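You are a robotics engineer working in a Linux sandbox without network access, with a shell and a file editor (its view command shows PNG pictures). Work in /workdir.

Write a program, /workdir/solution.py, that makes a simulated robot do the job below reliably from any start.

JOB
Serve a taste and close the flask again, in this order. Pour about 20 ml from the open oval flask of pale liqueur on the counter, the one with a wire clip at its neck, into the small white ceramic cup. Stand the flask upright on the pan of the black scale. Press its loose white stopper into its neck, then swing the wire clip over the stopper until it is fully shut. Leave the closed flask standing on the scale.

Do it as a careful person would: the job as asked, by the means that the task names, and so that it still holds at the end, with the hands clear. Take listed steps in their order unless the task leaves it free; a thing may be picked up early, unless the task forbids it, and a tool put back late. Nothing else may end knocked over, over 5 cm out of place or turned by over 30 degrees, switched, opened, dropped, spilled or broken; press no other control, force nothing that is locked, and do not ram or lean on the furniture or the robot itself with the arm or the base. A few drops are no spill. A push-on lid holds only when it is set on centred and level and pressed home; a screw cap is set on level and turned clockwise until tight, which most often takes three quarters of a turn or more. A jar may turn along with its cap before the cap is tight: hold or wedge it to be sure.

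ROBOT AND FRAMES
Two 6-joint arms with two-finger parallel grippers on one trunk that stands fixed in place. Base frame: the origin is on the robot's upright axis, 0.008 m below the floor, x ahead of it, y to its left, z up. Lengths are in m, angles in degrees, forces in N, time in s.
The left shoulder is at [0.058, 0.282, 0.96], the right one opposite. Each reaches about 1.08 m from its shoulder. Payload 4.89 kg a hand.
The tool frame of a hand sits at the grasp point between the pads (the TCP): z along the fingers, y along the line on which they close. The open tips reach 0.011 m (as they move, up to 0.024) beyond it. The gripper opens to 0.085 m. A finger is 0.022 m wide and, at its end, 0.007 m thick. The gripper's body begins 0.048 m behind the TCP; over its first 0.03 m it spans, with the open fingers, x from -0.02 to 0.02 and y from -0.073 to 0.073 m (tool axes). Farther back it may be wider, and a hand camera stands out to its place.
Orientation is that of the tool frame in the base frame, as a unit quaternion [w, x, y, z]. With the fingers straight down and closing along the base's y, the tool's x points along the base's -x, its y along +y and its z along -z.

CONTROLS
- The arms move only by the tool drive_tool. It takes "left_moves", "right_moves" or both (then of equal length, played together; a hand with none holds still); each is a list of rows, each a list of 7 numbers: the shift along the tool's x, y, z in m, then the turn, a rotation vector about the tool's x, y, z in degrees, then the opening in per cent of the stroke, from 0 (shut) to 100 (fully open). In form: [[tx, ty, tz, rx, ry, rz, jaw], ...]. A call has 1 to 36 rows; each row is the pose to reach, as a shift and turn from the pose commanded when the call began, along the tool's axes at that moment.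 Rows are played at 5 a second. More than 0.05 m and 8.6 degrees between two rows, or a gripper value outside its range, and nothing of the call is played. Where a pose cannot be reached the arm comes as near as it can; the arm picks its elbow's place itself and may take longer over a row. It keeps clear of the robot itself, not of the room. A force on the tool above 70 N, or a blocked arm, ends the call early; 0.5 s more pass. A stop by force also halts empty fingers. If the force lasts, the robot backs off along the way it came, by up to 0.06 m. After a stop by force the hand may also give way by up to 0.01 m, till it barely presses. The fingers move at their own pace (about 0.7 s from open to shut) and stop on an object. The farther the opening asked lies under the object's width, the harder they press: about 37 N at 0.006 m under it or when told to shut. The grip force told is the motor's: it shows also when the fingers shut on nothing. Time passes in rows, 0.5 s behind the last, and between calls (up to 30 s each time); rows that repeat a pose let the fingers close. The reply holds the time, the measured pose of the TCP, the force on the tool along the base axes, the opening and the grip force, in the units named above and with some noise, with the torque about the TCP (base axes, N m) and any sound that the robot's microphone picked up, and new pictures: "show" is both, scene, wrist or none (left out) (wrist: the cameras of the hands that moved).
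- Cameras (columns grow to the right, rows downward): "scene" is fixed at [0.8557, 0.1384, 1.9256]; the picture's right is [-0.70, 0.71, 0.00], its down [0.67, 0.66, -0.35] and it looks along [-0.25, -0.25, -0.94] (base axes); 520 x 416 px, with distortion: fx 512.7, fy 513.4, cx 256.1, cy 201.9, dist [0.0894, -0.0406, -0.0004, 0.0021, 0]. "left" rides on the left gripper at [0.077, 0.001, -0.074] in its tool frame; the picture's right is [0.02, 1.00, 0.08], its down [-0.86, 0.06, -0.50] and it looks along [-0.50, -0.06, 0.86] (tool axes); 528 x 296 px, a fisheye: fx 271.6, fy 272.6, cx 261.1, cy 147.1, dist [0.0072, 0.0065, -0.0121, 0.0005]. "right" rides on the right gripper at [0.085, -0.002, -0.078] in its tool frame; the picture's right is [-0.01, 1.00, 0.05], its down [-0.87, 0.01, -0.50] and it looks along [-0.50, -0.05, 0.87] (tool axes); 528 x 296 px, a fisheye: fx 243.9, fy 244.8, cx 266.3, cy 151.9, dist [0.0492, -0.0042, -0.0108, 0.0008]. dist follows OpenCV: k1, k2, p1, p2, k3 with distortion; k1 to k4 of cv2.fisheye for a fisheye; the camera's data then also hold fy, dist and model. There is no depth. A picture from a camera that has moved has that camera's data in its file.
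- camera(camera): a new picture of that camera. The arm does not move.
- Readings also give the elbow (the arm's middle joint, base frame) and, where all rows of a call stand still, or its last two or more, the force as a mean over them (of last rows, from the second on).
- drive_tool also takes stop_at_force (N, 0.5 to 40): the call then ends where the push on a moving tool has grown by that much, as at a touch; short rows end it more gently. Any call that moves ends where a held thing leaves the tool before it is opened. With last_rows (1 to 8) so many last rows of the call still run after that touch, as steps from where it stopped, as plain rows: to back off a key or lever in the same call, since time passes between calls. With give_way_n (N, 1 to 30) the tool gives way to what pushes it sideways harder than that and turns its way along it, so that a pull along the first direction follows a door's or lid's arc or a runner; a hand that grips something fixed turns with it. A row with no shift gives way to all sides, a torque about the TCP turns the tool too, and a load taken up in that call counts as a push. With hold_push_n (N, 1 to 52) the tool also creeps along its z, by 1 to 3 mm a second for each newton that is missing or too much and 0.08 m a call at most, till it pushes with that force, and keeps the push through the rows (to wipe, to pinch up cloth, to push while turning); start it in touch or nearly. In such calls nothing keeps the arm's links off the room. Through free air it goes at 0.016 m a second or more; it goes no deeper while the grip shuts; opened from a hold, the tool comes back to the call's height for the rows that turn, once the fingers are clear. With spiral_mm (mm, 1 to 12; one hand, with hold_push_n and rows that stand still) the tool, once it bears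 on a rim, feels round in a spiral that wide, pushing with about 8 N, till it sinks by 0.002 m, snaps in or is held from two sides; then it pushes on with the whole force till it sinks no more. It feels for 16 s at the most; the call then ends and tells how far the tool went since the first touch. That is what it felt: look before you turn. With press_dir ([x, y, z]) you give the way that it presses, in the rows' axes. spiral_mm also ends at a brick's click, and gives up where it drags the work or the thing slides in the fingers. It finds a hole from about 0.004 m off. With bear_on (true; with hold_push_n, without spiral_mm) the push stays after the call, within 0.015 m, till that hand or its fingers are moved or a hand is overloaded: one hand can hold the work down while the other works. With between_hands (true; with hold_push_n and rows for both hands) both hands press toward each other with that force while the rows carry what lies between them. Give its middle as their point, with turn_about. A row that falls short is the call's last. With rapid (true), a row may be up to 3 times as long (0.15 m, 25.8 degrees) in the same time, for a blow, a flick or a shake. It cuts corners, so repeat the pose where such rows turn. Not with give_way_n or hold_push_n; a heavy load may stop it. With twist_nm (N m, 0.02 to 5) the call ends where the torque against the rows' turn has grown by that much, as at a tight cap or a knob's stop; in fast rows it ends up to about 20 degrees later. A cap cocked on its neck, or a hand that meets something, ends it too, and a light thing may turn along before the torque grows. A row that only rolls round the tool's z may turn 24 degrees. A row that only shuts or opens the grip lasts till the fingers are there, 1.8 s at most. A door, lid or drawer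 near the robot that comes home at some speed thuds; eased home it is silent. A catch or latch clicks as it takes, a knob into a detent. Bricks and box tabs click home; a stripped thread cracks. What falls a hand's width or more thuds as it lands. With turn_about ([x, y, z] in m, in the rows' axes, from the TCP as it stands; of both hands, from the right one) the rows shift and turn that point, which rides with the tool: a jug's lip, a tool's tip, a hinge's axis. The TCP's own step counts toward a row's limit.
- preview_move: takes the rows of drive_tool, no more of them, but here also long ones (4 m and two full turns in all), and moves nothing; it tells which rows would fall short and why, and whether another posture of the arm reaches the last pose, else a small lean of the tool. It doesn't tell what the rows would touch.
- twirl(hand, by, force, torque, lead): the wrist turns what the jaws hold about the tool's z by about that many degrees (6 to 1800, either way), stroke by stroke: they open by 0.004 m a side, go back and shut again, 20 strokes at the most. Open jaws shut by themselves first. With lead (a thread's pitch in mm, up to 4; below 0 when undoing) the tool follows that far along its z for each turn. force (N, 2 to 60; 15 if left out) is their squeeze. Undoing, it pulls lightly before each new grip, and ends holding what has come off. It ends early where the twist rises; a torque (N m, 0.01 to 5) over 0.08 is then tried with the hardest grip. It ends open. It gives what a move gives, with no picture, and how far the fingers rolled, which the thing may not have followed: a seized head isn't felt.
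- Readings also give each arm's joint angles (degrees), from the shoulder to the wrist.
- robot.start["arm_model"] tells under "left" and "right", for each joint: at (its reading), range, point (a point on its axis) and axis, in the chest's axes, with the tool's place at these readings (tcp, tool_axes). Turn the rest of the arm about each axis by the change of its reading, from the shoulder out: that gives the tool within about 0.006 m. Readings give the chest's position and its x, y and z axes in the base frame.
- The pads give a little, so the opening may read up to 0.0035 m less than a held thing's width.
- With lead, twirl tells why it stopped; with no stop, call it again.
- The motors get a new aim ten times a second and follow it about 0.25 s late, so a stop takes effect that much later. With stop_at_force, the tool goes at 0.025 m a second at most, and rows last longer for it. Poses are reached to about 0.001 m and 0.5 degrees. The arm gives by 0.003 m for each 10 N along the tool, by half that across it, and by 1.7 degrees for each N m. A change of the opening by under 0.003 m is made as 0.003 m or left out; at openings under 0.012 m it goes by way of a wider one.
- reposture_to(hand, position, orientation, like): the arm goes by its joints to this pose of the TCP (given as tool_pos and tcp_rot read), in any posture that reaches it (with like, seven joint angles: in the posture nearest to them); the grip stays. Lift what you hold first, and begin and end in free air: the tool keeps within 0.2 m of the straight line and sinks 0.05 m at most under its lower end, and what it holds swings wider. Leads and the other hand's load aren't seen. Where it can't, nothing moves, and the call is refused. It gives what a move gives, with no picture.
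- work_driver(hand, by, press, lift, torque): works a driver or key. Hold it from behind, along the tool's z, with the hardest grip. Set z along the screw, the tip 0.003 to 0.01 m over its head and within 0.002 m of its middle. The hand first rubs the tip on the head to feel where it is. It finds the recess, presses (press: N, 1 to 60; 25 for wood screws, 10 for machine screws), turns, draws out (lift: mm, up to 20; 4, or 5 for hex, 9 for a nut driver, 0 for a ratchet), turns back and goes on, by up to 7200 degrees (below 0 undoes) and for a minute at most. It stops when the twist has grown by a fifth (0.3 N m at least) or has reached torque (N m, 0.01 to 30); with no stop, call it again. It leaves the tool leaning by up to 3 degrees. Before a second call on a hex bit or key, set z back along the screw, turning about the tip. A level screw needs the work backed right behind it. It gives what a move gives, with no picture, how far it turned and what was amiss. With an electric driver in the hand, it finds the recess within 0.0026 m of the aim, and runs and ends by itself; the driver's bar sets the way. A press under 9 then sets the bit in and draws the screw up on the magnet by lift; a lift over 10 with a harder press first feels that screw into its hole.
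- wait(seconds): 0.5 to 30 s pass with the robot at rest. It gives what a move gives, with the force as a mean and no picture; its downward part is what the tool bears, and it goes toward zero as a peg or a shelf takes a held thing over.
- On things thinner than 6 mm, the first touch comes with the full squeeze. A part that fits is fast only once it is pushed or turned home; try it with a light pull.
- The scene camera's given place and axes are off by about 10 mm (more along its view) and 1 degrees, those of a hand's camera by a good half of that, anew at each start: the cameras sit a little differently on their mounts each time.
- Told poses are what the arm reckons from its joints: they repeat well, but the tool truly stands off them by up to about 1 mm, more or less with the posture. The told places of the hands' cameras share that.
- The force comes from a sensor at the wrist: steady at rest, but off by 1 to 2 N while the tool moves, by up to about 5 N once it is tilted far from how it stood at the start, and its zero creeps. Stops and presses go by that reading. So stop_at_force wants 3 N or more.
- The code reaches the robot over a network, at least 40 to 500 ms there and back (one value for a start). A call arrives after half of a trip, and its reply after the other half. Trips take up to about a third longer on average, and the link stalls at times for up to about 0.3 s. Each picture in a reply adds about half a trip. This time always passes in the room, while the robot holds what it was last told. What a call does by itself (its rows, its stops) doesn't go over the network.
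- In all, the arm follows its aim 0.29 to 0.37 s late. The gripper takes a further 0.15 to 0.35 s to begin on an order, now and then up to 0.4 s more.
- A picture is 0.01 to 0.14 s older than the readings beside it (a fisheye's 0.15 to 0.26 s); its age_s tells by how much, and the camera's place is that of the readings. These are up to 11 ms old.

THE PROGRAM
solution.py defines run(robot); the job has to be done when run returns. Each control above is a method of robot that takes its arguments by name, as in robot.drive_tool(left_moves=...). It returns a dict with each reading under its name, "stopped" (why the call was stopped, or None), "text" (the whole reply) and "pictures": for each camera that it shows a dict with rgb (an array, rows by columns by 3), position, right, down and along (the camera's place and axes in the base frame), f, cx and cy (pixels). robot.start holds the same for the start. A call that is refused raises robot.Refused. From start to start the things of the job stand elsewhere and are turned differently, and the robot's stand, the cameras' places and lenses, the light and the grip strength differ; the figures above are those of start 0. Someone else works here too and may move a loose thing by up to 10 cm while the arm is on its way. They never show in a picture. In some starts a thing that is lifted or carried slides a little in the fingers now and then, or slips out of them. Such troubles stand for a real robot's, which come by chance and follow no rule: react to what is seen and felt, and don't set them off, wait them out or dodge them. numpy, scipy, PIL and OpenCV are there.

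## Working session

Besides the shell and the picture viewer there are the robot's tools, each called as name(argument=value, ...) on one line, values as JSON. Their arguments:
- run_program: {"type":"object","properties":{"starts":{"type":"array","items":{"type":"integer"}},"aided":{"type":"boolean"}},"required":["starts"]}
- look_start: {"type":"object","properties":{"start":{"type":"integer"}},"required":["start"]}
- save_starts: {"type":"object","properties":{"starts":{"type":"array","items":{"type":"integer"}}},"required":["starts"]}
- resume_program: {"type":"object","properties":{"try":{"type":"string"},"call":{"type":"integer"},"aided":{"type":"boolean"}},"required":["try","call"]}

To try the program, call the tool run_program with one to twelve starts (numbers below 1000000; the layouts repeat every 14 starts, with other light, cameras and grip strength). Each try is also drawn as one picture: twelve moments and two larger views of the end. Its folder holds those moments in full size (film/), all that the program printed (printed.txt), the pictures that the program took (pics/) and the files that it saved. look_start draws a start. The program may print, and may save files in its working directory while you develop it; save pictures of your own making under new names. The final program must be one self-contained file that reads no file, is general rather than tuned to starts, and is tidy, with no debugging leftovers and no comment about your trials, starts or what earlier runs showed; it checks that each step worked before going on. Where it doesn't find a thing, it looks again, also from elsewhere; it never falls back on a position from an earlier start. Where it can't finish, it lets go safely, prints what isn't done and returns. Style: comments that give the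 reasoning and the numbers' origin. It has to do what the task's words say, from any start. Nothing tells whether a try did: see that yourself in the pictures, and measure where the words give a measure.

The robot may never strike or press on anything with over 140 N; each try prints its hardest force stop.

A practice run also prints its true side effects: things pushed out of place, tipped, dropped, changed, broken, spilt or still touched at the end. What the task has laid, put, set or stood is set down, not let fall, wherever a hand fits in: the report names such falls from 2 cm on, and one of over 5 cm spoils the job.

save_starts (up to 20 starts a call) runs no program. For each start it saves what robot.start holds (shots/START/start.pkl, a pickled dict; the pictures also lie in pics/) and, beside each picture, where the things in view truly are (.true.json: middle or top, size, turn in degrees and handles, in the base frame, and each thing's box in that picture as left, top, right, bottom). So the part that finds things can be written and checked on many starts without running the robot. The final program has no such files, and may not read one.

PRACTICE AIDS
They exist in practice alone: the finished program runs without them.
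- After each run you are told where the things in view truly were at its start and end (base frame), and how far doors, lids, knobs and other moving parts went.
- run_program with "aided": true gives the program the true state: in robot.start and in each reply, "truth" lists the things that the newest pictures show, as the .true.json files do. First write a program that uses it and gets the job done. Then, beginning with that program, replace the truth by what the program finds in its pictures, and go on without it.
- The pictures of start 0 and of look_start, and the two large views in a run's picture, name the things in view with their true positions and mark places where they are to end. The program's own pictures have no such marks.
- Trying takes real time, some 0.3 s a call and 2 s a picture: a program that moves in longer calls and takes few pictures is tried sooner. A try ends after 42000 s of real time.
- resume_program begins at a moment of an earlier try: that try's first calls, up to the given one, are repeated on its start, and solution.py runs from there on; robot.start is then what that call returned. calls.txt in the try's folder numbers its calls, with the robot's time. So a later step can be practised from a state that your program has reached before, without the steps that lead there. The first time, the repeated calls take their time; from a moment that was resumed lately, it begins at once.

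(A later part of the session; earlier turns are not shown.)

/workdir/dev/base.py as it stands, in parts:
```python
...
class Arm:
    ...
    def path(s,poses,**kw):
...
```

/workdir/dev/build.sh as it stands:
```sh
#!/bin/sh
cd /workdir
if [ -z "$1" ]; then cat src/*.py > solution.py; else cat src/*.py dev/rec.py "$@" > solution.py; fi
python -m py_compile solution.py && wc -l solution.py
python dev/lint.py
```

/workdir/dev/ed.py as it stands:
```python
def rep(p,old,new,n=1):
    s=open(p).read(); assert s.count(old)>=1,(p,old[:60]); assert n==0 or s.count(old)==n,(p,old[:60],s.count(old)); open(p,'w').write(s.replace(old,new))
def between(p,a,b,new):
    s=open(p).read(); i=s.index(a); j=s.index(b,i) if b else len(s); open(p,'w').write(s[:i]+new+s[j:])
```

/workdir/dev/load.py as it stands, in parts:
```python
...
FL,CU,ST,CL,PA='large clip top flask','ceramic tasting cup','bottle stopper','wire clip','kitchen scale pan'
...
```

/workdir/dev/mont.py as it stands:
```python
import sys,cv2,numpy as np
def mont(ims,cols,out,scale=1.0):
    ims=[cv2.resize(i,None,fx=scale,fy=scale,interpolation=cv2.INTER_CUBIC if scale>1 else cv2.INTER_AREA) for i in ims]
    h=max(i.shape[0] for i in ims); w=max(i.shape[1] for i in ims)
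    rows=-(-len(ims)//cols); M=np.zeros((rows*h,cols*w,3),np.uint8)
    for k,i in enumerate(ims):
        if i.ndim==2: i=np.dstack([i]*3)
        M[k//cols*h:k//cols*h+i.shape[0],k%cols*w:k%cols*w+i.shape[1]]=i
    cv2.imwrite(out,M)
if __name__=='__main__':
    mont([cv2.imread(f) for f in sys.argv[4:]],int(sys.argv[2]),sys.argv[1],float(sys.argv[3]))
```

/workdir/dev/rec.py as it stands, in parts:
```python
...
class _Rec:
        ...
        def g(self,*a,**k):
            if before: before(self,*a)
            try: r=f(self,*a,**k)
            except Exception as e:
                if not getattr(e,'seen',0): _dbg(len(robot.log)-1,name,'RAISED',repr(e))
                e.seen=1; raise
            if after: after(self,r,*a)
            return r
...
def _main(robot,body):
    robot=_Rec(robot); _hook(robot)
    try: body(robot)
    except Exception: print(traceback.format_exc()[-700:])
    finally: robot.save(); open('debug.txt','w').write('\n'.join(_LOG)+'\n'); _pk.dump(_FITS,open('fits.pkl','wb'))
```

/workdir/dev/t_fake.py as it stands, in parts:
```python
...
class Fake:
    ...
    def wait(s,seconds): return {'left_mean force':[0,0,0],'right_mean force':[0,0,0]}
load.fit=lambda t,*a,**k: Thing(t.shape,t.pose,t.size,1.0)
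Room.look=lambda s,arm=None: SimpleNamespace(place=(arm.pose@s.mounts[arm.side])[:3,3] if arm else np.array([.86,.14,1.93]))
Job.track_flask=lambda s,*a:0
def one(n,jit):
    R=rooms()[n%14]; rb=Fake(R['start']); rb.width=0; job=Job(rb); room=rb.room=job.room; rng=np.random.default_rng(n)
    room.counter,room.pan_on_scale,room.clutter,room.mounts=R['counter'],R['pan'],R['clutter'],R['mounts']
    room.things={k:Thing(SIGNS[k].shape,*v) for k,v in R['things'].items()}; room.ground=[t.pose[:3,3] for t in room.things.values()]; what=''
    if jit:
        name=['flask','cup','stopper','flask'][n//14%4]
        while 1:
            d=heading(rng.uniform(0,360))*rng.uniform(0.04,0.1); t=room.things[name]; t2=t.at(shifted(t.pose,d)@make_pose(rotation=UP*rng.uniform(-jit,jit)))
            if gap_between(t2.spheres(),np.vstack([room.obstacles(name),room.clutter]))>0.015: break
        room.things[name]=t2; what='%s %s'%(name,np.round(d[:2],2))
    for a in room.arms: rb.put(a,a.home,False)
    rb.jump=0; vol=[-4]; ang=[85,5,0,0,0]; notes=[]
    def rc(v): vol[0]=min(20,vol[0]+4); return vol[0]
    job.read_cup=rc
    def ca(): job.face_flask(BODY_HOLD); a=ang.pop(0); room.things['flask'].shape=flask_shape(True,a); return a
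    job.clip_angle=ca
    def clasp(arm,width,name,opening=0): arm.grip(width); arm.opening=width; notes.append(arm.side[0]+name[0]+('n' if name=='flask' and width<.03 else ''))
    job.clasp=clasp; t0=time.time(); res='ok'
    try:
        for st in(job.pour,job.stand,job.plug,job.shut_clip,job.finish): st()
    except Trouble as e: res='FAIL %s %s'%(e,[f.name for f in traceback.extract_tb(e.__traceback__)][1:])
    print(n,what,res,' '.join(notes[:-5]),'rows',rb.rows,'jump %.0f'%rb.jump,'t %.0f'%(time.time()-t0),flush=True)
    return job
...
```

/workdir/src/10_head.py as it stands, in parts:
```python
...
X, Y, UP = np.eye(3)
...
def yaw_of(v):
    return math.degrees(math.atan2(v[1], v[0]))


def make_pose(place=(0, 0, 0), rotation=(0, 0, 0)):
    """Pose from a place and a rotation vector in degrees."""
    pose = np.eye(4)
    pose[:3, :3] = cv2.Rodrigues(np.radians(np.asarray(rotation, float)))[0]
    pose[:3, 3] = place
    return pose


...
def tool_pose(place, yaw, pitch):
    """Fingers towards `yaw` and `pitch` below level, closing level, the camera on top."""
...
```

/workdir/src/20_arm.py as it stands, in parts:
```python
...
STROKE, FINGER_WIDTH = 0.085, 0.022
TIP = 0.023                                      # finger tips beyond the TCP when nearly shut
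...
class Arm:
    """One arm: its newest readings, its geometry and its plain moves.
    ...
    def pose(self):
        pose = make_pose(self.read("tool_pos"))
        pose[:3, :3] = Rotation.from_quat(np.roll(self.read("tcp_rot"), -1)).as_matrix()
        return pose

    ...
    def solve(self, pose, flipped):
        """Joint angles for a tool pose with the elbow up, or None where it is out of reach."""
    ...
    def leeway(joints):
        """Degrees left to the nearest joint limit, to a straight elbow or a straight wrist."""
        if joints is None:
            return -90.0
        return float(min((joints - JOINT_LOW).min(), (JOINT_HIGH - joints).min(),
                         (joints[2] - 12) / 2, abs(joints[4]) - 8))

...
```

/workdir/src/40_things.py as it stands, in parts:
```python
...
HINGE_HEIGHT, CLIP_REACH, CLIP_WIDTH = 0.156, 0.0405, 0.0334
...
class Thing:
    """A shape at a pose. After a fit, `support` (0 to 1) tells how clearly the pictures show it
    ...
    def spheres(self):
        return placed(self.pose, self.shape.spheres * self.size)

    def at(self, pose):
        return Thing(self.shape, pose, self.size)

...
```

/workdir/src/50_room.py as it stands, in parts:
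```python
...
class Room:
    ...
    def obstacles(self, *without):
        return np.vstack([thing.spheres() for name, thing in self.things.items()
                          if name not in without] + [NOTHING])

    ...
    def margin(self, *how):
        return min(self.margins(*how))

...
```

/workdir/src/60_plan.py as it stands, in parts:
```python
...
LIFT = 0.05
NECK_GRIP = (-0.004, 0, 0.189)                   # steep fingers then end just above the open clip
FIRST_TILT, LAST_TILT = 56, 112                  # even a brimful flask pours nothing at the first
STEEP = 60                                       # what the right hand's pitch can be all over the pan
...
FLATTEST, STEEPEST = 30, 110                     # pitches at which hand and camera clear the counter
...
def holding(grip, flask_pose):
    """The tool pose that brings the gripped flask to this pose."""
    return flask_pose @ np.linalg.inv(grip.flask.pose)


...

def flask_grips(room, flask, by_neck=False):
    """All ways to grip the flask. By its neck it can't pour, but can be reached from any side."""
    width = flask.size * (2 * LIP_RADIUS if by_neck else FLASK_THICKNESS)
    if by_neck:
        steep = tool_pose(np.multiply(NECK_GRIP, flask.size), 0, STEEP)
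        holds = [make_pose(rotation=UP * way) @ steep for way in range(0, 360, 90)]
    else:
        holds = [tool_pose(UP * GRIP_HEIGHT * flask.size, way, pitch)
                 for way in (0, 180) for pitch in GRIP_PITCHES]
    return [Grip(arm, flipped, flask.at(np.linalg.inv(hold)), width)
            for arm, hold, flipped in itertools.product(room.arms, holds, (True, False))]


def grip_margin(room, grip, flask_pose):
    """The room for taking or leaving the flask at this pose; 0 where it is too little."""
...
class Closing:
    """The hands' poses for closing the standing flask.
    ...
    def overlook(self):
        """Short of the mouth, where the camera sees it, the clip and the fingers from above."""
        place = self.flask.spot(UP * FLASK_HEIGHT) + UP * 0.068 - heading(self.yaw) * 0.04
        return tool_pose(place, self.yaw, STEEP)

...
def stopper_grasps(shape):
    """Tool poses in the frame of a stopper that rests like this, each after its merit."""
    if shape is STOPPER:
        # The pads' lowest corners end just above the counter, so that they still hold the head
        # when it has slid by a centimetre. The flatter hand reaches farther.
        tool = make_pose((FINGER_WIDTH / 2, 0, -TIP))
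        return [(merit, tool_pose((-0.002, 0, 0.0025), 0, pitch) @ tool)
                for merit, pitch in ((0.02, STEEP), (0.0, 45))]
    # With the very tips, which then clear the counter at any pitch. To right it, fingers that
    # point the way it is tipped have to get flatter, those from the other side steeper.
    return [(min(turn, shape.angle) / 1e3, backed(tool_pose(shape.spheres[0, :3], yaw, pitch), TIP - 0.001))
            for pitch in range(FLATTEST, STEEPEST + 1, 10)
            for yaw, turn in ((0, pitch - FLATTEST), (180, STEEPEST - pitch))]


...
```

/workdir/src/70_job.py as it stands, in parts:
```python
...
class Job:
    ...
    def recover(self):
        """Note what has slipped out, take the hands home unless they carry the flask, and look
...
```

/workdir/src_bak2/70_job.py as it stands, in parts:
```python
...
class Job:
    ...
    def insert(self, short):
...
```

```bash
cd /workdir && export OMP_NUM_THREADS=1 && cat > /tmp/ed6.py <<'EOF'
import sys; sys.path.insert(0,'dev')
from ed import *
F='dev/t_fake.py'
rep(F,"load.fit=lambda t,*a,**k: Thing(t.shape,t.pose,t.size,1.0)\n","""def _fit(t,*a,**k): t=t.at(t.pose); t.support=t.proof=1.0; return t
load.fit=load.lie_of=_fit
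""")
rep(F,"room.ground=[t.pose[:3,3] for t in room.things.values()]; what=''","""what=''
    pairs = itertools.combinations([thing.pose[:2, 3] for thing in room.things.values()], 2)
    room.ground = {(*np.round((a + (b - a) * share + (behind, 0)) / 0.02) * 0.02, room.counter) for a, b in pairs for share in (0, 0.33, 0.67, 1) for behind in (0.01, 0.08)}""")
rep(F,"def rc(v): vol[0]=min(20,vol[0]+4); return vol[0]","def rc(v): vol[0]=min(20,vol[0]+4); job.poured=max(0,vol[0]); return 4*(vol[0]>0)")
rep(F,"vol=[-4]","vol=[-48]")
EOF
python /tmp/ed6.py; (timeout 560 python dev/t_fake.py 0 56 3 > /tmp/o1 2>&1 & timeout 560 python dev/t_fake.py 56 112 3 > /tmp/o2 2>&1; wait); cat /tmp/o1 /tmp/o2 | wc -l; cat /tmp/o1 /tmp/o2 | grep -v " ok " | cut -c1-200; cat /tmp/o1 /tmp/o2 | grep -c fn
```

```text
30
Traceback (most recent call last):
  File "/workdir/dev/t_fake.py", line 70, in <module>
    for n in range(int(sys.argv[1]),int(sys.argv[2])): one(n,float(sys.argv[3]) if len(sys.argv)>3 else 0)
                                                       ~~~^^^^^^^^^^^^^^^^^^^^^^^^^^^^^^^^^^^^^^^^^^^^^^^^
  File "/workdir/dev/t_fake.py", line 65, in one
    for st in(job.pour,job.stand,job.plug,job.shut_clip,job.finish): st()
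                                                                     ~~^^
  File "/workdir/src/70_job.py", line 276, in plug
    with self.flask_held(BODY_HOLD, FLASK_THICKNESS) as (closing, view):
         ~~~~~~~~~~~~~~~^^^^^^^^^^^^^^^^^^^^^^^^^^^^
  File "/workdir/src/70_job.py", line 208, in flask_held
    view = room.look(self.right, behind=arm)
TypeError: <lambda>() got an unexpected keyword argument 'behind'
Traceback (most recent call last):
  File "/workdir/dev/t_fake.py", line 70, in <module>
    for n in range(int(sys.argv[1]),int(sys.argv[2])): one(n,float(sys.argv[3]) if len(sys.argv)>3 else 0)
                                                       ~~~^^^^^^^^^^^^^^^^^^^^^^^^^^^^^^^^^^^^^^^^^^^^^^^^
  File "/workdir/dev/t_fake.py", line 65, in one
    for st in(job.pour,job.stand,job.plug,job.shut_clip,job.finish): st()
                                                                     ~~^^
  File "/workdir/src/70_job.py", line 276, in plug
    with self.flask_held(BODY_HOLD, FLASK_THICKNESS) as (closing, view):
         ~~~~~~~~~~~~~~~^^^^^^^^^^^^^^^^^^^^^^^^^^^^
  File "/workdir/src/70_job.py", line 208, in flask_held
    view = room.look(self.right, behind=arm)
TypeError: <lambda>() got an unexpected keyword argument 'behind'
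0
```

```bash
cd /workdir && export OMP_NUM_THREADS=1 && sed -i 's/Room.look=lambda s,arm=None:/Room.look=lambda s,arm=None,behind=None:/' dev/t_fake.py && (timeout 560 python dev/t_fake.py 0 56 3 > /tmp/o1 2>&1 & timeout 560 python dev/t_fake.py 56 112 3 > /tmp/o2 2>&1; wait); cat /tmp/o1 /tmp/o2 | wc -l; cat /tmp/o1 /tmp/o2 | grep -v " ok " | cut -c1-200 | tail -20; cat /tmp/o1 /tmp/o2 | grep fn
```

```text
65
4 flask [ 0.07 -0.02] FAIL the flask can't be gripped as needed ['pour', 'hold_flask_for', 'choose_grip']  rows 0 jump 0 t 0
23 cup [-0.03 -0.07] FAIL the right hand finds no free way ['plug', '__enter__', 'flask_held', 'face_flask', 'travel']  rows 861 jump 14 t 5
14 cup [ 0.03 -0.05] ok lfn rf rows 1680 jump 12 t 27
```

```bash
cd /workdir && export OMP_NUM_THREADS=1 && cat > /tmp/f1.py <<'EOF'
import sys; sys.path.insert(0,'dev')
from t_fake import *
job=one(23,3); room=job.room; arm=job.right; goal=Closing(room,room.things['flask']).overlook()
print(arm.joints,arm.solve(goal,False),arm.leeway(arm.solve(goal,False)),goal[:3,3],room.left.pose[:3,3])
ob=np.vstack([room.obstacles(),room.left.spheres()])
print(room.margin(arm,[goal],False,ob),room.margin(arm,[arm.pose],False,ob),Closing(room,room.things['flask']).margin(room))
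job=one(4,3); room=job.room; fl=room.things['flask']; print(fl.pose[:3,3],yaw_of(fl.pose[:,0]),{k:t.pose[:3,3] for k,t in room.things.items()})
for neck in(0,1): print([(g.arm.side[0],int(g.flipped),round(grip_margin(room,g,fl.pose),3),round(g.arm.leeway(g.arm.solve(holding(g,fl.pose),g.flipped)))) for g in flask_grips(room,fl,neck)])
EOF
python /tmp/f1.py
```

```text
23 cup [-0.03 -0.07] FAIL the right hand finds no free way ['plug', '__enter__', 'flask_held', 'face_flask', 'travel']  rows 861 jump 14 t 5
[  6.6158  36.6884  82.3754 146.9842  78.5538 159.4701] [ -9.0478  28.0185  64.9985 105.1177  62.3384 114.7878] 26.49926124600202 [ 0.8234 -0.2921  1.1259] [0.48 0.32 1.2 ]
0.03 0.012580142247541285 0.012847857749362163
4 flask [ 0.07 -0.02] FAIL the flask can't be gripped as needed ['pour', 'hold_flask_for', 'choose_grip']  rows 0 jump 0 t 0
[ 0.9225 -0.1046  0.8502] 98.04845132510903 {'flask': array([ 0.9225, -0.1046,  0.8502]), 'cup': array([0.7334, 0.1588, 0.8502]), 'stopper': array([ 0.7438, -0.026 ,  0.8502]), 'scale': array([ 0.8077, -0.2235,  0.8502])}
[('l', 1, 0.0, -90), ('l', 0, 0.0, -90), ('l', 1, 0.0, -90), ('l', 0, 0.0, -90), ('l', 1, 0.0, -90), ('l', 0, 0.0, -90), ('l', 1, 0.0, -90), ('l', 0, 0.0, 5), ('l', 1, 0.0, -90), ('l', 0, 0.0, -90), ('l', 1, 0.0, -90), ('l', 0, 0.0, -90), ('r', 1, 0.0, -90), ('r', 0, 0.0, 2), ('r', 1, 0.0, -90), ('r', 0, 0.0, -90), ('r', 1, 0.0, -90), ('r', 0, 0.0, -90), ('r', 1, 0.0, -90), ('r', 0, 0.0, -90), ('r', 1, 0.0, -90), ('r', 0, 0.0, -90), ('r', 1, 0.0, -90), ('r', 0, 0.0, -90)]
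[('l', 1, 0.0, -90), ('l', 0, 0.0, -90), ('l', 1, 0.0, -90), ('l', 0, 0.0, -90), ('l', 1, 0.0, -90), ('l', 0, 0.0, -90), ('l', 1, 0.0, -90), ('l', 0, 0.0, -90), ('r', 1, 0.0, -90), ('r', 0, 0.0, -90), ('r', 1, 0.0, -90), ('r', 0, 0.0, -90), ('r', 1, 0.0, -90), ('r', 0, 0.0, -90), ('r', 1, 0.0, -90), ('r', 0, 0.0, -1)]
```

```bash
cd /workdir && export OMP_NUM_THREADS=1 && cat > /tmp/ed7.py <<'EOF'
import sys; sys.path.insert(0,'dev')
from ed import *
P='src/60_plan.py'
rep(P,'''NECK_GRIP = (-0.004, 0, 0.189)                   # steep fingers then end just above the open clip
''','')
rep(P,'''def flask_grips(''','''def reaching_down(height, pitch):
    """The tool pose round an upright thing with the pads' lowest corners at this height."""
    return tool_pose((-0.002, 0, height), 0, pitch) @ make_pose((FINGER_WIDTH / 2, 0, -TIP))


def flask_grips(''')
rep(P,'''        steep = tool_pose(np.multiply(NECK_GRIP, flask.size), 0, STEEP)
        holds = [make_pose(rotation=UP * way) @ steep for way in range(0, 360, 90)]
''','''        over_clip = HINGE_HEIGHT * flask.size + 0.0075
        holds = [make_pose(rotation=UP * way) @ reaching_down(over_clip, pitch)
                 for way in range(0, 360, 90) for pitch in (STEEP, FLATTEST)]
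''')
rep(P,'''        tool = make_pose((FINGER_WIDTH / 2, 0, -TIP))
        return [(merit, tool_pose((-0.002, 0, 0.0025), 0, pitch) @ tool)
                for merit, pitch in ((0.02, STEEP), (0.0, 45))]
''','''        return [(0.02, reaching_down(0.0025, STEEP)), (0.0, reaching_down(0.0025, 45))]
''')
F='dev/t_fake.py'
rep(F,"        for st in(job.pour,job.stand,job.plug,job.shut_clip,job.finish): st()\n","""        for st in(job.pour,job.stand,job.plug,job.shut_clip,job.finish):
            try: st()
            except Trouble as e: rb.width=0.02; res='ok after(%s)'%e; job.recover(); rb.width=0; st()
""")
EOF
python /tmp/ed7.py; (timeout 570 sh -c "python dev/t_fake.py 4 5 3; python dev/t_fake.py 23 24 3; python dev/t_fake.py 112 168 3" > /tmp/o1 2>&1 & timeout 570 python dev/t_fake.py 168 224 3 > /tmp/o2 2>&1; wait); pkill -f t_fake; cat /tmp/o1 /tmp/o2 | wc -l; cat /tmp/o1 /tmp/o2 | grep -E "FAIL|after|fn|!!" | cut -c1-200 | tail -20
```

```text
60
4 flask [ 0.07 -0.02] ok lfn lf rows 1733 jump 21 t 24
23 cup [-0.03 -0.07] ok after(the right hand finds no free way) rf rows 1279 jump 14 t 7
118 flask [ 0.09 -0.04] ok lfn lf rows 1926 jump 12 t 85
132 cup [0.06 0.07] ok lfn lf rows 1712 jump 20 t 88
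168 flask [-0.01  0.04] ok lfn rf rows 1673 jump 21 t 50
174 flask [ 0.08 -0.04] ok lfn lf rows 1927 jump 12 t 84
179 flask [0.06 0.06] ok lfn lf rows 1921 jump 12 t 66
188 cup [0.07 0.05] ok lfn lf rows 1710 jump 20 t 87
191 cup [ 0.09 -0.02] ok after(the right hand finds no free way) rf rows 1266 jump 14 t 17
```

```bash
cd /workdir && export OMP_NUM_THREADS=1 && cat > dev/x_neck.py <<'EOF'
_g0=flask_grips; _cg0=choose_grip; _first=[1]
def choose_grip(room,purpose):
    global flask_grips
    if _first:
        _first.pop(); want=(60,30)[int(room.things['flask'].pose[1,3]>0.1)]
        flask_grips=lambda r,f,by_neck=None: [] if by_neck is False else [g for g in _g0(r,f,by_neck) if not by_neck or abs(math.degrees(math.asin(-g.flask.pose[2,2]))-want)<1]
        try: g=_cg0(room,purpose); print('neck',want,g.arm.side,np.round(g.flask.pose[1,:3])); return g
        finally: flask_grips=_g0
    return _cg0(room,purpose)
_run=run
def run(robot): _main(robot,_run)
EOF
dev/build.sh dev/x_neck.py
```

```text
1915 solution.py
12 long lines
```

run_program(starts=[67,70,73,75], aided=true)

```text
start 67: the program ran to its end; ended at 716 s after 280 calls; force stops 0; side effects: none; picture: runs/034_start67/film.png
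truly, at the start (base frame, m): large clip top flask middle [0.804, 0.036, 0.949], turned -66.0 degrees; ceramic tasting cup middle [0.693, 0.247, 0.887], turned 76.0 degrees; kitchen scale pan top [0.836, -0.115, 0.876], turned -67.0 degrees; wire clip middle [0.781, 0.026, 1.016], turned to 85.0 degrees (shut 0.0, open 85.0)
truly, at the end (base frame, m): large clip top flask middle [0.833, -0.117, 0.967], turned -37.0 degrees; ceramic tasting cup middle [0.693, 0.247, 0.887], turned 76.0 degrees; kitchen scale pan top [0.836, -0.115, 0.876], turned -67.0 degrees; wire clip middle [0.833, -0.117, 1.058], turned to 0.0 degrees (shut 0.0, open 85.0); bottle stopper middle [0.833, -0.117, 1.061], turned -143.0 degrees; kitchen scale tare button middle [0.763, -0.207, 0.877], slid to -0.0 (shut 0.0, open 0.002)
truly, parts that move: wire clip turns from 0 (shut) to 85 (open) degrees: 85 at the start, 0 to 85 on the way, 0 at the end; top base unit drawer slides from 0 (shut) to 475 (open) mm: 0 at the start, 0 to 0 on the way, 0 at the end; kitchen scale tare button slides from 0 (shut) to 2 (open) mm: -0 at the start, -0 to -0 on the way, -0 at the end; second top base unit drawer slides from 0 (shut) to 475 (open) mm: 0 at the start, 0 to 0 on the way, 0 at the end; second base unit drawer slides from 0 (shut) to 475 (open) mm: 0 at the start, 0 to 0 on the way, 0 at the end
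neck 60 left [ 1. -0.  0.]
Done: the cup holds about 19 ml, and the closed flask is on the scale.

start 70: the program ran to its end; ended at 577 s after 284 calls; force stops 0; side effects: none; picture: runs/034_start70/film.png
truly, at the start (base frame, m): large clip top flask middle [0.786, 0.139, 0.949], turned 13.0 degrees; ceramic tasting cup middle [0.643, 0.173, 0.887], turned -179.0 degrees; kitchen scale pan top [0.863, -0.131, 0.876], turned -88.0 degrees; wire clip middle [0.792, 0.114, 1.016], turned to 85.0 degrees (shut 0.0, open 85.0)
truly, at the end (base frame, m): large clip top flask middle [0.859, -0.136, 0.967], turned -26.0 degrees; ceramic tasting cup middle [0.643, 0.173, 0.887], turned -179.0 degrees; kitchen scale pan top [0.863, -0.131, 0.876], turned -88.0 degrees; wire clip middle [0.859, -0.136, 1.058], turned to 0.0 degrees (shut 0.0, open 85.0); bottle stopper middle [0.859, -0.136, 1.061], turned -120.0 degrees; kitchen scale tare button middle [0.761, -0.19, 0.877], slid to -0.0 (shut 0.0, open 0.002)
truly, parts that move: wire clip turns from 0 (shut) to 85 (open) degrees: 85 at the start, -0 to 85 on the way, 0 at the end; top base unit drawer slides from 0 (shut) to 475 (open) mm: 0 at the start, 0 to 0 on the way, 0 at the end; kitchen scale tare button slides from 0 (shut) to 2 (open) mm: -0 at the start, -0 to -0 on the way, -0 at the end; second top base unit drawer slides from 0 (shut) to 475 (open) mm: 0 at the start, 0 to 0 on the way, 0 at the end; second base unit drawer slides from 0 (shut) to 475 (open) mm: 0 at the start, 0 to 0 on the way, 0 at the end
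neck 30 left [-1.  0.  0.]
Done: the cup holds about 20 ml, and the closed flask is on the scale.

start 73: the program ran to its end; ended at 658 s after 343 calls; force stops 0; side effects: none; picture: runs/034_start73/film.png
truly, at the start (base frame, m): large clip top flask middle [0.867, -0.015, 0.948], turned -28.0 degrees; ceramic tasting cup middle [0.877, 0.185, 0.886], turned -133.0 degrees; kitchen scale pan top [0.868, -0.3, 0.875], turned -84.0 degrees; wire clip middle [0.855, -0.038, 1.015], turned to 85.0 degrees (shut 0.0, open 85.0)
truly, at the end (base frame, m): large clip top flask middle [0.835, -0.27, 0.966], turned -67.0 degrees; ceramic tasting cup middle [0.877, 0.185, 0.886], turned -133.0 degrees; kitchen scale pan top [0.868, -0.3, 0.875], turned -84.0 degrees; wire clip middle [0.833, -0.271, 1.056], turned to 5.6 degrees (shut 0.0, open 85.0); bottle stopper middle [0.835, -0.27, 1.059], turned -155.0 degrees; kitchen scale tare button middle [0.77, -0.365, 0.876], slid to -0.0 (shut 0.0, open 0.002)
truly, parts that move: wire clip turns from 0 (shut) to 85 (open) degrees: 85 at the start, 4.1 to 85 on the way, 5.6 at the end; top base unit drawer slides from 0 (shut) to 475 (open) mm: 0 at the start, 0 to 0 on the way, 0 at the end; kitchen scale tare button slides from 0 (shut) to 2 (open) mm: -0 at the start, -0 to -0 on the way, -0 at the end; second base unit drawer slides from 0 (shut) to 475 (open) mm: 0 at the start, 0 to 0 on the way, 0 at the end; second top base unit drawer slides from 0 (shut) to 475 (open) mm: 0 at the start, 0 to 0 on the way, 0 at the end; second second base unit drawer slides from 0 (shut) to 475 (open) mm: 0 at the start, 0 to 0 on the way, 0 at the end
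neck 60 right [ 1. -0.  0.]
Trouble: the clip didn't click shut.
Done: the cup holds about 21 ml, and the closed flask is on the scale.

start 75: the program ran to its end; ended at 683 s after 275 calls; force stops 0; side effects: none; picture: runs/034_start75/film.png
truly, at the start (base frame, m): large clip top flask middle [0.746, 0.111, 0.948], turned 113.0 degrees; ceramic tasting cup middle [0.712, 0.303, 0.886], turned 45.0 degrees; kitchen scale pan top [0.886, -0.159, 0.875], turned -70.0 degrees; wire clip middle [0.77, 0.121, 1.015], turned to 85.0 degrees (shut 0.0, open 85.0)
truly, at the end (base frame, m): large clip top flask middle [0.859, -0.138, 0.966], turned 146.0 degrees; ceramic tasting cup middle [0.712, 0.303, 0.886], turned 45.0 degrees; kitchen scale pan top [0.886, -0.159, 0.875], turned -70.0 degrees; wire clip middle [0.859, -0.138, 1.057], turned to 0.0 degrees (shut 0.0, open 85.0); bottle stopper middle [0.859, -0.138, 1.06], turned -88.0 degrees
truly, parts that move: wire clip turns from 0 (shut) to 85 (open) degrees: 85 at the start, 0 to 85 on the way, 0 at the end; top base unit drawer slides from 0 (shut) to 475 (open) mm: 0 at the start, 0 to 0 on the way, 0 at the end; kitchen scale tare button slides from 0 (shut) to 2 (open) mm: -0 at the start, -0 to -0 on the way, -0 at the end
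neck 30 left [0. 1. 0.]
Done: the cup holds about 20 ml, and the closed flask is on the scale.
```

```bash
cd /workdir && export OMP_NUM_THREADS=1; grep -n "" runs/034_start73/debug.txt | tail -32 | cut -d: -f2- | cut -c1-130; cat dev/t_press.py; python dev/t_press.py runs/034_start73 | cut -c1-700
```

```text
142 track_flask flask sup 0.38 moved 0.0 0.0 err [-0.   0.7  0.5] tilt 0.7/1 yaw -0.4
142 confirm scale sup 0.55 moved 0.0 0.0 err [ 1.   1.4 -0.6] tilt 0.0/0
149 confirm flask sup 0.32 moved 1.4 0.4 err [-0.6  0.6 -0.9] tilt 0.0/0 yaw -0.2
150 STEP plug
150 STEP stand
158 lie 0 yaw -0 sup 0.51 true 0 [0.814, -0.086, 0.865] [ 0.814 -0.084  0.856]
162 confirm stopper sup 0.61 moved 1.4 0.0 err [-0.1  0.7 -0.1] tilt 0.0/0
165 confirm stopper sup 0.57 moved 0.6 0.0 err [ 0.5  0.8 -0.1] tilt 0.0/0
175 confirm flask sup 0.30 moved 0.6 0.2 err [-0.6  0.  -0.9] tilt 0.0/0 yaw -0.0
179 flask_held flask sup 0.29 moved 1.2 0.7 err [ 0.4  0.7 -0.9] tilt 0.0/0 yaw 0.7
179 plug stopper sup 0.48 moved 7.1 0.0 err [-0.8 -0.4 -7.8] tilt 0.7/1
182 EVENT ['plug', 'g'] snap stopped in row 8 (right hand): it sank and bears again, or is held from two sides; the commanded pose
187 STEP shut_clip
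187 STEP stand
190 clip 85 85.0 sup 0.39 err [-0.   0.  -0.9] tilt 0.0/0 yaw -0.6
193 confirm flask sup 0.41 moved 0.0 0.0 err [ 0.   0.  -0.9] tilt 0.0/0 yaw -0.5
197 flask_held flask sup 0.44 moved 0.4 0.0 err [ 0.4 -0.1 -0.9] tilt 0.0/0 yaw -0.5
225 clip 5 5.6 sup 0.39 err [-0.1  0.2 -0.9] tilt 0.0/0 yaw -0.7
229 confirm flask sup 0.38 moved 0.3 0.8 err [-0.3  0.1 -0.9] tilt 0.0/0 yaw -1.5
233 flask_held flask sup 0.37 moved 0.4 1.4 err [-0.2 -0.3 -0.9] tilt 0.0/0 yaw -0.2
253 EVENT ['shut_clip', 'g'] None stopped in row 2 (right hand): the held thing left the tool; the commanded pose is now the measu
279 clip 11 5.6 sup 0.25 err [ 0.6  1.2 -0.9] tilt 0.0/0 yaw 6.8
279 shut_clip RAISED Trouble("the clip didn't click shut")
279 STEP recover
285 STEP shut_clip
285 STEP stand
289 clip 3 5.6 sup 0.32 err [ 0.   1.6 -0.9] tilt 0.0/0 yaw 6.0
293 confirm flask sup 0.32 moved 0.6 1.2 err [ 0.3  1.1 -0.9] tilt 0.0/0 yaw 4.9
297 flask_held flask sup 0.26 moved 0.5 0.7 err [ 0.5  0.7 -0.9] tilt 0.0/0 yaw 4.1
337 clip 0 5.6 sup 0.16 err [ 0.9  2.4 -0.9] tilt 0.0/0 yaw 17.6
337 STEP finish
341 confirm flask sup 0.19 moved 0.7 0.2 err [ 0.4  2.9 -0.9] tilt 0.0/0 yaw 17.4
import sys; sys.path.insert(0,'dev')
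from load import *
for d in sys.argv[1:]:
    log=pickle.load(open(d+'/log.pkl','rb')); rd={}; T={}; print(d); out=[]
    for k,(n,kw,r,st) in enumerate(log):
        rd.update(r); T.update({t['name']:t for t in r.get('truth') or []})
        if 'press_clip' in st:
            if n=='wait':
                free=np.array(rd['right_mean force'])
                if out: print('   ',' '.join(out))
                A=Arm(None,'right',rd); fl=T[FL]; P=make_pose((*fl['centre'][:2],fl['foot_top_z'][0]),UP*fl['yaw']); Q=np.linalg.inv(P)@A.pose
                out=['[%d %s tcp %s]'%(k,'push' if Q[1,2]>0 else 'pull',np.round(Q[:3,3]*1000,1))]
            if 'advance' in st: out.append('%.0fN/%s%s'%(np.linalg.norm(np.array(rd['right_force'])-free),T[CL].get('now'),'*' if 'click' in (r.get('heard') or '') else ''))
    print('   ',' '.join(out))
runs/034_start73
    [237 push tcp [ -0.4 -39.5 207.3]] 5N/5.5 8N/5.3 11N/5.1 15N/5.0 18N/4.8 21N/4.7 24N/4.5 27N/4.4 30N/4.4 32N/4.8 35N/4.7 36N/4.8 40N/4.8 43N/4.7 2N/5.1 5N/5.1 9N/5.1 13N/5.0 15N/5.0 21N/4.9 24N/4.8 27N/4.8 31N/4.7 35N/4.7 38N/4.6 41N/4.6 34N/4.7 27N/4.7 20N/4.8 13N/4.9 5N/5.1 2N/5.7
    [301 push tcp [  2.6 -38.3 207.4]] 3N/5.5 7N/5.5 10N/5.5 13N/5.2 15N/5.2 18N/5.0 21N/5.0 24N/4.9 29N/4.8 32N/4.8 35N/4.7 39N/4.6 43N/4.5 47N/4.5 49N/4.5 53N/4.3 57N/4.2 59N/4.1 54N/4.2 45N/4.3 37N/4.4 29N/4.5 22N/4.6 14N/4.7 7N/5.1 2N/5.4
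```

```bash
cd /workdir && export OMP_NUM_THREADS=1 && cat > dev/t_press2.py <<'EOF'
import sys; sys.path.insert(0,'dev')
from load import *
full=sys.argv[1]=='-v'
for d in sys.argv[1+full:]:
    log=pickle.load(open(d+'/log.pkl','rb')); rd={}; T={}; G=[]
    for k,(n,kw,r,st) in enumerate(log):
        rd.update(r); T.update({t['name']:t for t in r.get('truth') or []})
        if 'press_clip' in st:
            if n=='wait': free=np.array(rd['right_mean force']); y0=T[FL]['yaw']; tq0=np.array(rd['right_ft_torque']); G.append([])
            if n=='wait' or 'advance' in st:
                R,L=Arm(None,'right',rd),Arm(None,'left',rd); fl=T[FL]; P=make_pose(T[ST]['centre'],UP*y0); Q=np.linalg.inv(P)@R.pose; QL=np.linalg.inv(P)@L.pose; F=(np.array(rd['right_force'])-free)@P[:3,:3]
                G[-1].append((np.linalg.norm(F),'%d %s R%s yawR %.1f gap %.1f | L yaw %.1f gap %.1f | F%s tq%s fl yaw %d tilt %d clip %s%s'%(k,'push' if Q[1,2]>0 else 'pull',np.round(Q[:3,3]*1000,1),(yaw_of(Q[:,1])+90)%180-90,R.gap*1000,(yaw_of(QL[:,2])+90)%180-90,L.gap*1000,np.round(F).astype(int),np.round((np.array(rd['right_ft_torque'])-tq0)@P[:3,:3],2),(fl['yaw']-y0+180)%360-180,fl['tilt'],T[CL].get('now'),'*' if 'click' in (r.get('heard') or '') else '')))
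    for g in G:
        if full: print('\n'.join(s for _,s in g[::2]))
        else: print(d[-11:],g[0][1].split('|')[0],'=>',max(g)[1].split('|',1)[1],'click' if any('*' in s for _,s in g) else 'NO')
EOF
python dev/t_press2.py -v runs/034_start73 | cut -c1-170 | head -27; python dev/t_press2.py runs/031* runs/032* runs/034* | cut -c1-190
```

```text
237 push R[ -0.4 -39.5  23.3] yawR -0.2 gap 27.6 | L yaw -1.3 gap 22.4 | F[0 0 0] tq[0. 0. 0.] fl yaw 0 tilt 0 clip 5.6
240 push R[  0.5 -22.9  23.1] yawR -0.0 gap 27.6 | L yaw -0.9 gap 22.4 | F[-2 -8  0] tq[-0.11 -0.13  0.05] fl yaw 0 tilt 0 clip 5.3
242 push R[  0.9 -23.   23.3] yawR -0.1 gap 28.1 | L yaw -0.8 gap 22.4 | F[ -2 -15   1] tq[-0.23 -0.    0.18] fl yaw 0 tilt 0 clip 5.0
244 push R[  1.2 -22.   23.4] yawR 0.2 gap 28.3 | L yaw -0.7 gap 22.4 | F[ -2 -21   1] tq[-0.28  0.05  0.3 ] fl yaw 0 tilt 0 clip 4.7
246 push R[  0.5 -21.7  23.4] yawR 0.3 gap 28.3 | L yaw -0.4 gap 22.4 | F[ -4 -27   1] tq[-0.36  0.03  0.36] fl yaw 0 tilt 0 clip 4.4
248 push R[  2.8 -20.9  23.2] yawR 0.2 gap 27.3 | L yaw -0.1 gap 22.4 | F[ -1 -32   1] tq[-0.48  0.02  0.49] fl yaw 0 tilt 0 clip 4.8
250 push R[  2.2 -17.7  23.2] yawR 0.5 gap 26.0 | L yaw -0.1 gap 22.4 | F[ -6 -36   1] tq[-0.46  0.07  0.6 ] fl yaw -11 tilt 0 clip 4.8
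252 push R[  1.5 -17.7  23.3] yawR 0.5 gap 26.0 | L yaw 0.0 gap 22.4 | F[ -6 -42   1] tq[-0.56  0.11  0.69] fl yaw -12 tilt 0 clip 4.7
254 push R[  2.2 -17.2  23.3] yawR 0.9 gap 26.5 | L yaw 0.4 gap 22.4 | F[-2 -5 -1] tq[-0.01 -0.05  0.09] fl yaw -13 tilt 0 clip 5.1
256 push R[  2.1 -17.4  23.4] yawR 0.9 gap 26.5 | L yaw 0.7 gap 22.4 | F[ -2 -13   0] tq[-0.04  0.03  0.18] fl yaw -12 tilt 0 clip 5.0
258 push R[  1.9 -17.6  23.4] yawR 1.0 gap 26.5 | L yaw 0.7 gap 22.4 | F[ -1 -21   1] tq[-0.12  0.08  0.32] fl yaw -12 tilt 0 clip 4.9
260 push R[  2.6 -17.5  22.5] yawR 1.1 gap 26.5 | L yaw 1.0 gap 22.4 | F[ -3 -26   1] tq[-0.3   0.13  0.45] fl yaw -12 tilt 1 clip 4.8
262 push R[  2.4 -16.8  22.7] yawR 1.2 gap 26.5 | L yaw 1.1 gap 22.4 | F[ -4 -35   1] tq[-0.36  0.05  0.51] fl yaw -12 tilt 1 clip 4.7
264 push R[  2.2 -17.5  22.8] yawR 1.4 gap 26.0 | L yaw 1.8 gap 22.4 | F[ -4 -41   1] tq[-0.55  0.13  0.67] fl yaw -12 tilt 1 clip 4.6
266 push R[  2.  -17.5  22.9] yawR 1.1 gap 26.5 | L yaw 1.3 gap 22.4 | F[ -2 -27   2] tq[-0.3   0.13  0.4 ] fl yaw -12 tilt 1 clip 4.7
268 push R[  2.3 -17.2  22.6] yawR 0.8 gap 26.5 | L yaw 0.5 gap 22.4 | F[ -1 -13   2] tq[-0.22 -0.04  0.14] fl yaw -13 tilt 1 clip 4.9
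270 push R[  1.4 -19.6  23.1] yawR 0.8 gap 26.5 | L yaw 0.2 gap 22.4 | F[1 0 1] tq[-0.01 -0.02  0.05] fl yaw -14 tilt 0 clip 5.7
301 push R[  2.6 -38.3  23.4] yawR 4.5 gap 28.3 | L yaw 5.3 gap 22.4 | F[0 0 0] tq[0. 0. 0.] fl yaw 0 tilt 0 clip 5.6
304 push R[  3.7 -22.5  22.9] yawR 3.9 gap 26.8 | L yaw 5.8 gap 22.4 | F[ 3 -7 -1] tq[ 0.01 -0.14 -0.07] fl yaw 0 tilt 0 clip 5.5
306 push R[  3.3 -20.8  23. ] yawR 4.0 gap 26.8 | L yaw 5.7 gap 22.4 | F[  2 -13  -1] tq[-0.18 -0.15  0.08] fl yaw 0 tilt 0 clip 5.2
308 push R[  3.8 -21.2  23. ] yawR 4.2 gap 27.3 | L yaw 5.9 gap 22.4 | F[  2 -18  -1] tq[-0.29 -0.14  0.19] fl yaw 0 tilt 0 clip 5.0
310 push R[  3.3 -20.   23.4] yawR 4.5 gap 27.3 | L yaw 6.3 gap 22.4 | F[  2 -24  -1] tq[-0.4  -0.03  0.38] fl yaw -1 tilt 0 clip 4.9
312 push R[  3.4 -19.   23.2] yawR 4.7 gap 26.5 | L yaw 6.3 gap 22.4 | F[ -2 -32  -1] tq[-0.48  0.02  0.59] fl yaw -5 tilt 0 clip 4.8
314 push R[  3.  -18.1  23.4] yawR 4.9 gap 26.5 | L yaw 6.7 gap 22.4 | F[ -2 -38   0] tq[-0.52  0.05  0.71] fl yaw -5 tilt 0 clip 4.6
316 push R[  3.7 -17.2  23.4] yawR 5.1 gap 26.0 | L yaw 6.8 gap 22.9 | F[ -4 -47   1] tq[-0.63  0.07  0.81] fl yaw -7 tilt 0 clip 4.5
318 push R[  4.  -16.9  23.5] yawR 5.2 gap 26.5 | L yaw 7.3 gap 22.9 | F[ -6 -53   0] tq[-0.69  0.05  0.93] fl yaw -8 tilt 0 clip 4.3
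320 push R[  3.9 -16.2  23.4] yawR 5.2 gap 26.5 | L yaw 7.3 gap 23.1 | F[ -7 -59   1] tq[-0.75  0.06  0.93] fl yaw -10 tilt 0 clip 4.1
031_start44 238 pull R[ -0.3 -21.4  31.2] yawR -0.7 gap 27.7  =>  L yaw -1.4 gap 22.4 | F[ -1 -10   3] tq[-0.26 -0.05  0.01] fl yaw -1 tilt 0 clip -0.0* click
031_start49 266 pull R[ -0.4 -21.9  31.1] yawR -1.0 gap 27.5  =>  L yaw -2.0 gap 22.5 | F[ -1 -11   1] tq[-0.17 -0.01 -0.02] fl yaw -1 tilt 0 clip 3.5 click
031_start51 321 pull R[ -1.3 -21.8  31.1] yawR -0.4 gap 27.7  =>  L yaw -1.4 gap 22.7 | F[ -2 -18   3] tq[-0.23 -0.11 -0.02] fl yaw -1 tilt 1 clip -0.0* click
031_start53 234 push R[  0.5 -39.9  23.7] yawR 0.6 gap 27.5  =>  L yaw 1.5 gap 22.5 | F[  1 -12   0] tq[-0.1   0.04  0.06] fl yaw 1 tilt 1 clip 0.1* click
031_start54 273 push R[  0.6 -39.8  24.7] yawR 0.3 gap 27.5  =>  L yaw 2.1 gap 22.4 | F[ -2 -26  -1] tq[-0.35 -0.01  0.24] fl yaw 1 tilt 1 clip -0.0* click
031_start55 231 push R[  1.4 -40.3  23.4] yawR 0.3 gap 27.5  =>  L yaw 1.3 gap 22.4 | F[ -5 -40   0] tq[-0.66  0.1   0.6 ] fl yaw 1 tilt 1 clip -0.0* click
031_start56 238 push R[  0.4 -37.9  22.2] yawR 1.3 gap 26.7  =>  L yaw 1.8 gap 22.4 | F[ -2 -18   0] tq[-0.21  0.07  0.11] fl yaw 1 tilt 0 clip -0.0* click
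031_start57 224 push R[  2.  -38.6  24.1] yawR -0.9 gap 27.6  =>  L yaw -0.7 gap 22.4 | F[ -5 -22   1] tq[-0.28 -0.1   0.23] fl yaw 1 tilt 1 clip -0.0* click
031_start59 228 push R[ -0.2 -38.9  23.5] yawR 0.2 gap 27.6  =>  L yaw 1.2 gap 22.4 | F[ -2 -20  -1] tq[-0.23  0.04  0.12] fl yaw 1 tilt 1 clip 3.5 click
031_start60 306 pull R[ -0.3 -23.   30.6] yawR -0.2 gap 27.7  =>  L yaw -0.4 gap 22.3 | F[ -1 -19   1] tq[-0.34  0.04 -0.22] fl yaw -1 tilt 1 clip -0.0* click
032_start58 416 pull R[ -0.4 -20.2  30.5] yawR 0.4 gap 27.5  =>  L yaw -0.6 gap 22.9 | F[  1 -38   1] tq[-0.66 -0.01 -0.42] fl yaw -1 tilt 0 clip -0.0* click
032_start61 377 pull R[ -1.4 -20.8  29.1] yawR -1.1 gap 27.6  =>  L yaw -1.9 gap 22.8 | F[ -3 -28  -1] tq[-0.54  0.07 -0.17] fl yaw -1 tilt 0 clip -0.0* click
032_start62 440 push R[ -0.7 -39.1  23.2] yawR -1.8 gap 27.5  =>  L yaw -2.4 gap 22.4 | F[ -1 -10   0] tq[-0.17 -0.04  0.11] fl yaw 0 tilt 0 clip 0.4* click
032_start64 409 push R[ -1.1 -40.   23.3] yawR -1.9 gap 27.5  =>  L yaw 0.5 gap 24.3 | F[-10 -50   1] tq[-0.77  0.12  0.2 ] fl yaw -1 tilt 4 clip -0.0* click
034_start67 259 push R[  1.3 -40.3  22.6] yawR -0.8 gap 27.7  =>  L yaw 0.8 gap 22.8 | F[ -2 -13   0] tq[-0.19  0.02  0.15] fl yaw 0 tilt 1 clip 3.6 click
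034_start70 248 push R[  0.  -39.6  22.7] yawR -0.2 gap 27.6  =>  L yaw 1.0 gap 22.4 | F[ -3 -45   0] tq[-0.7   0.01  0.49] fl yaw 1 tilt 1 clip -0.0* click
034_start73 237 push R[ -0.4 -39.5  23.3] yawR -0.2 gap 27.6  =>  L yaw 0.0 gap 22.4 | F[ -6 -42   1] tq[-0.56  0.11  0.69] fl yaw -12 tilt 0 clip 4.7 NO
034_start73 301 push R[  2.6 -38.3  23.4] yawR 4.5 gap 28.3  =>  L yaw 7.3 gap 23.1 | F[ -7 -59   1] tq[-0.75  0.06  0.93] fl yaw -10 tilt 0 clip 4.1 NO
034_start75 255 pull R[ -0.  -22.1  30.2] yawR 0.2 gap 27.6  =>  L yaw 0.1 gap 22.4 | F[ -1 -11   2] tq[-0.07 -0.   -0.01] fl yaw 0 tilt 0 clip 0.1* click
```

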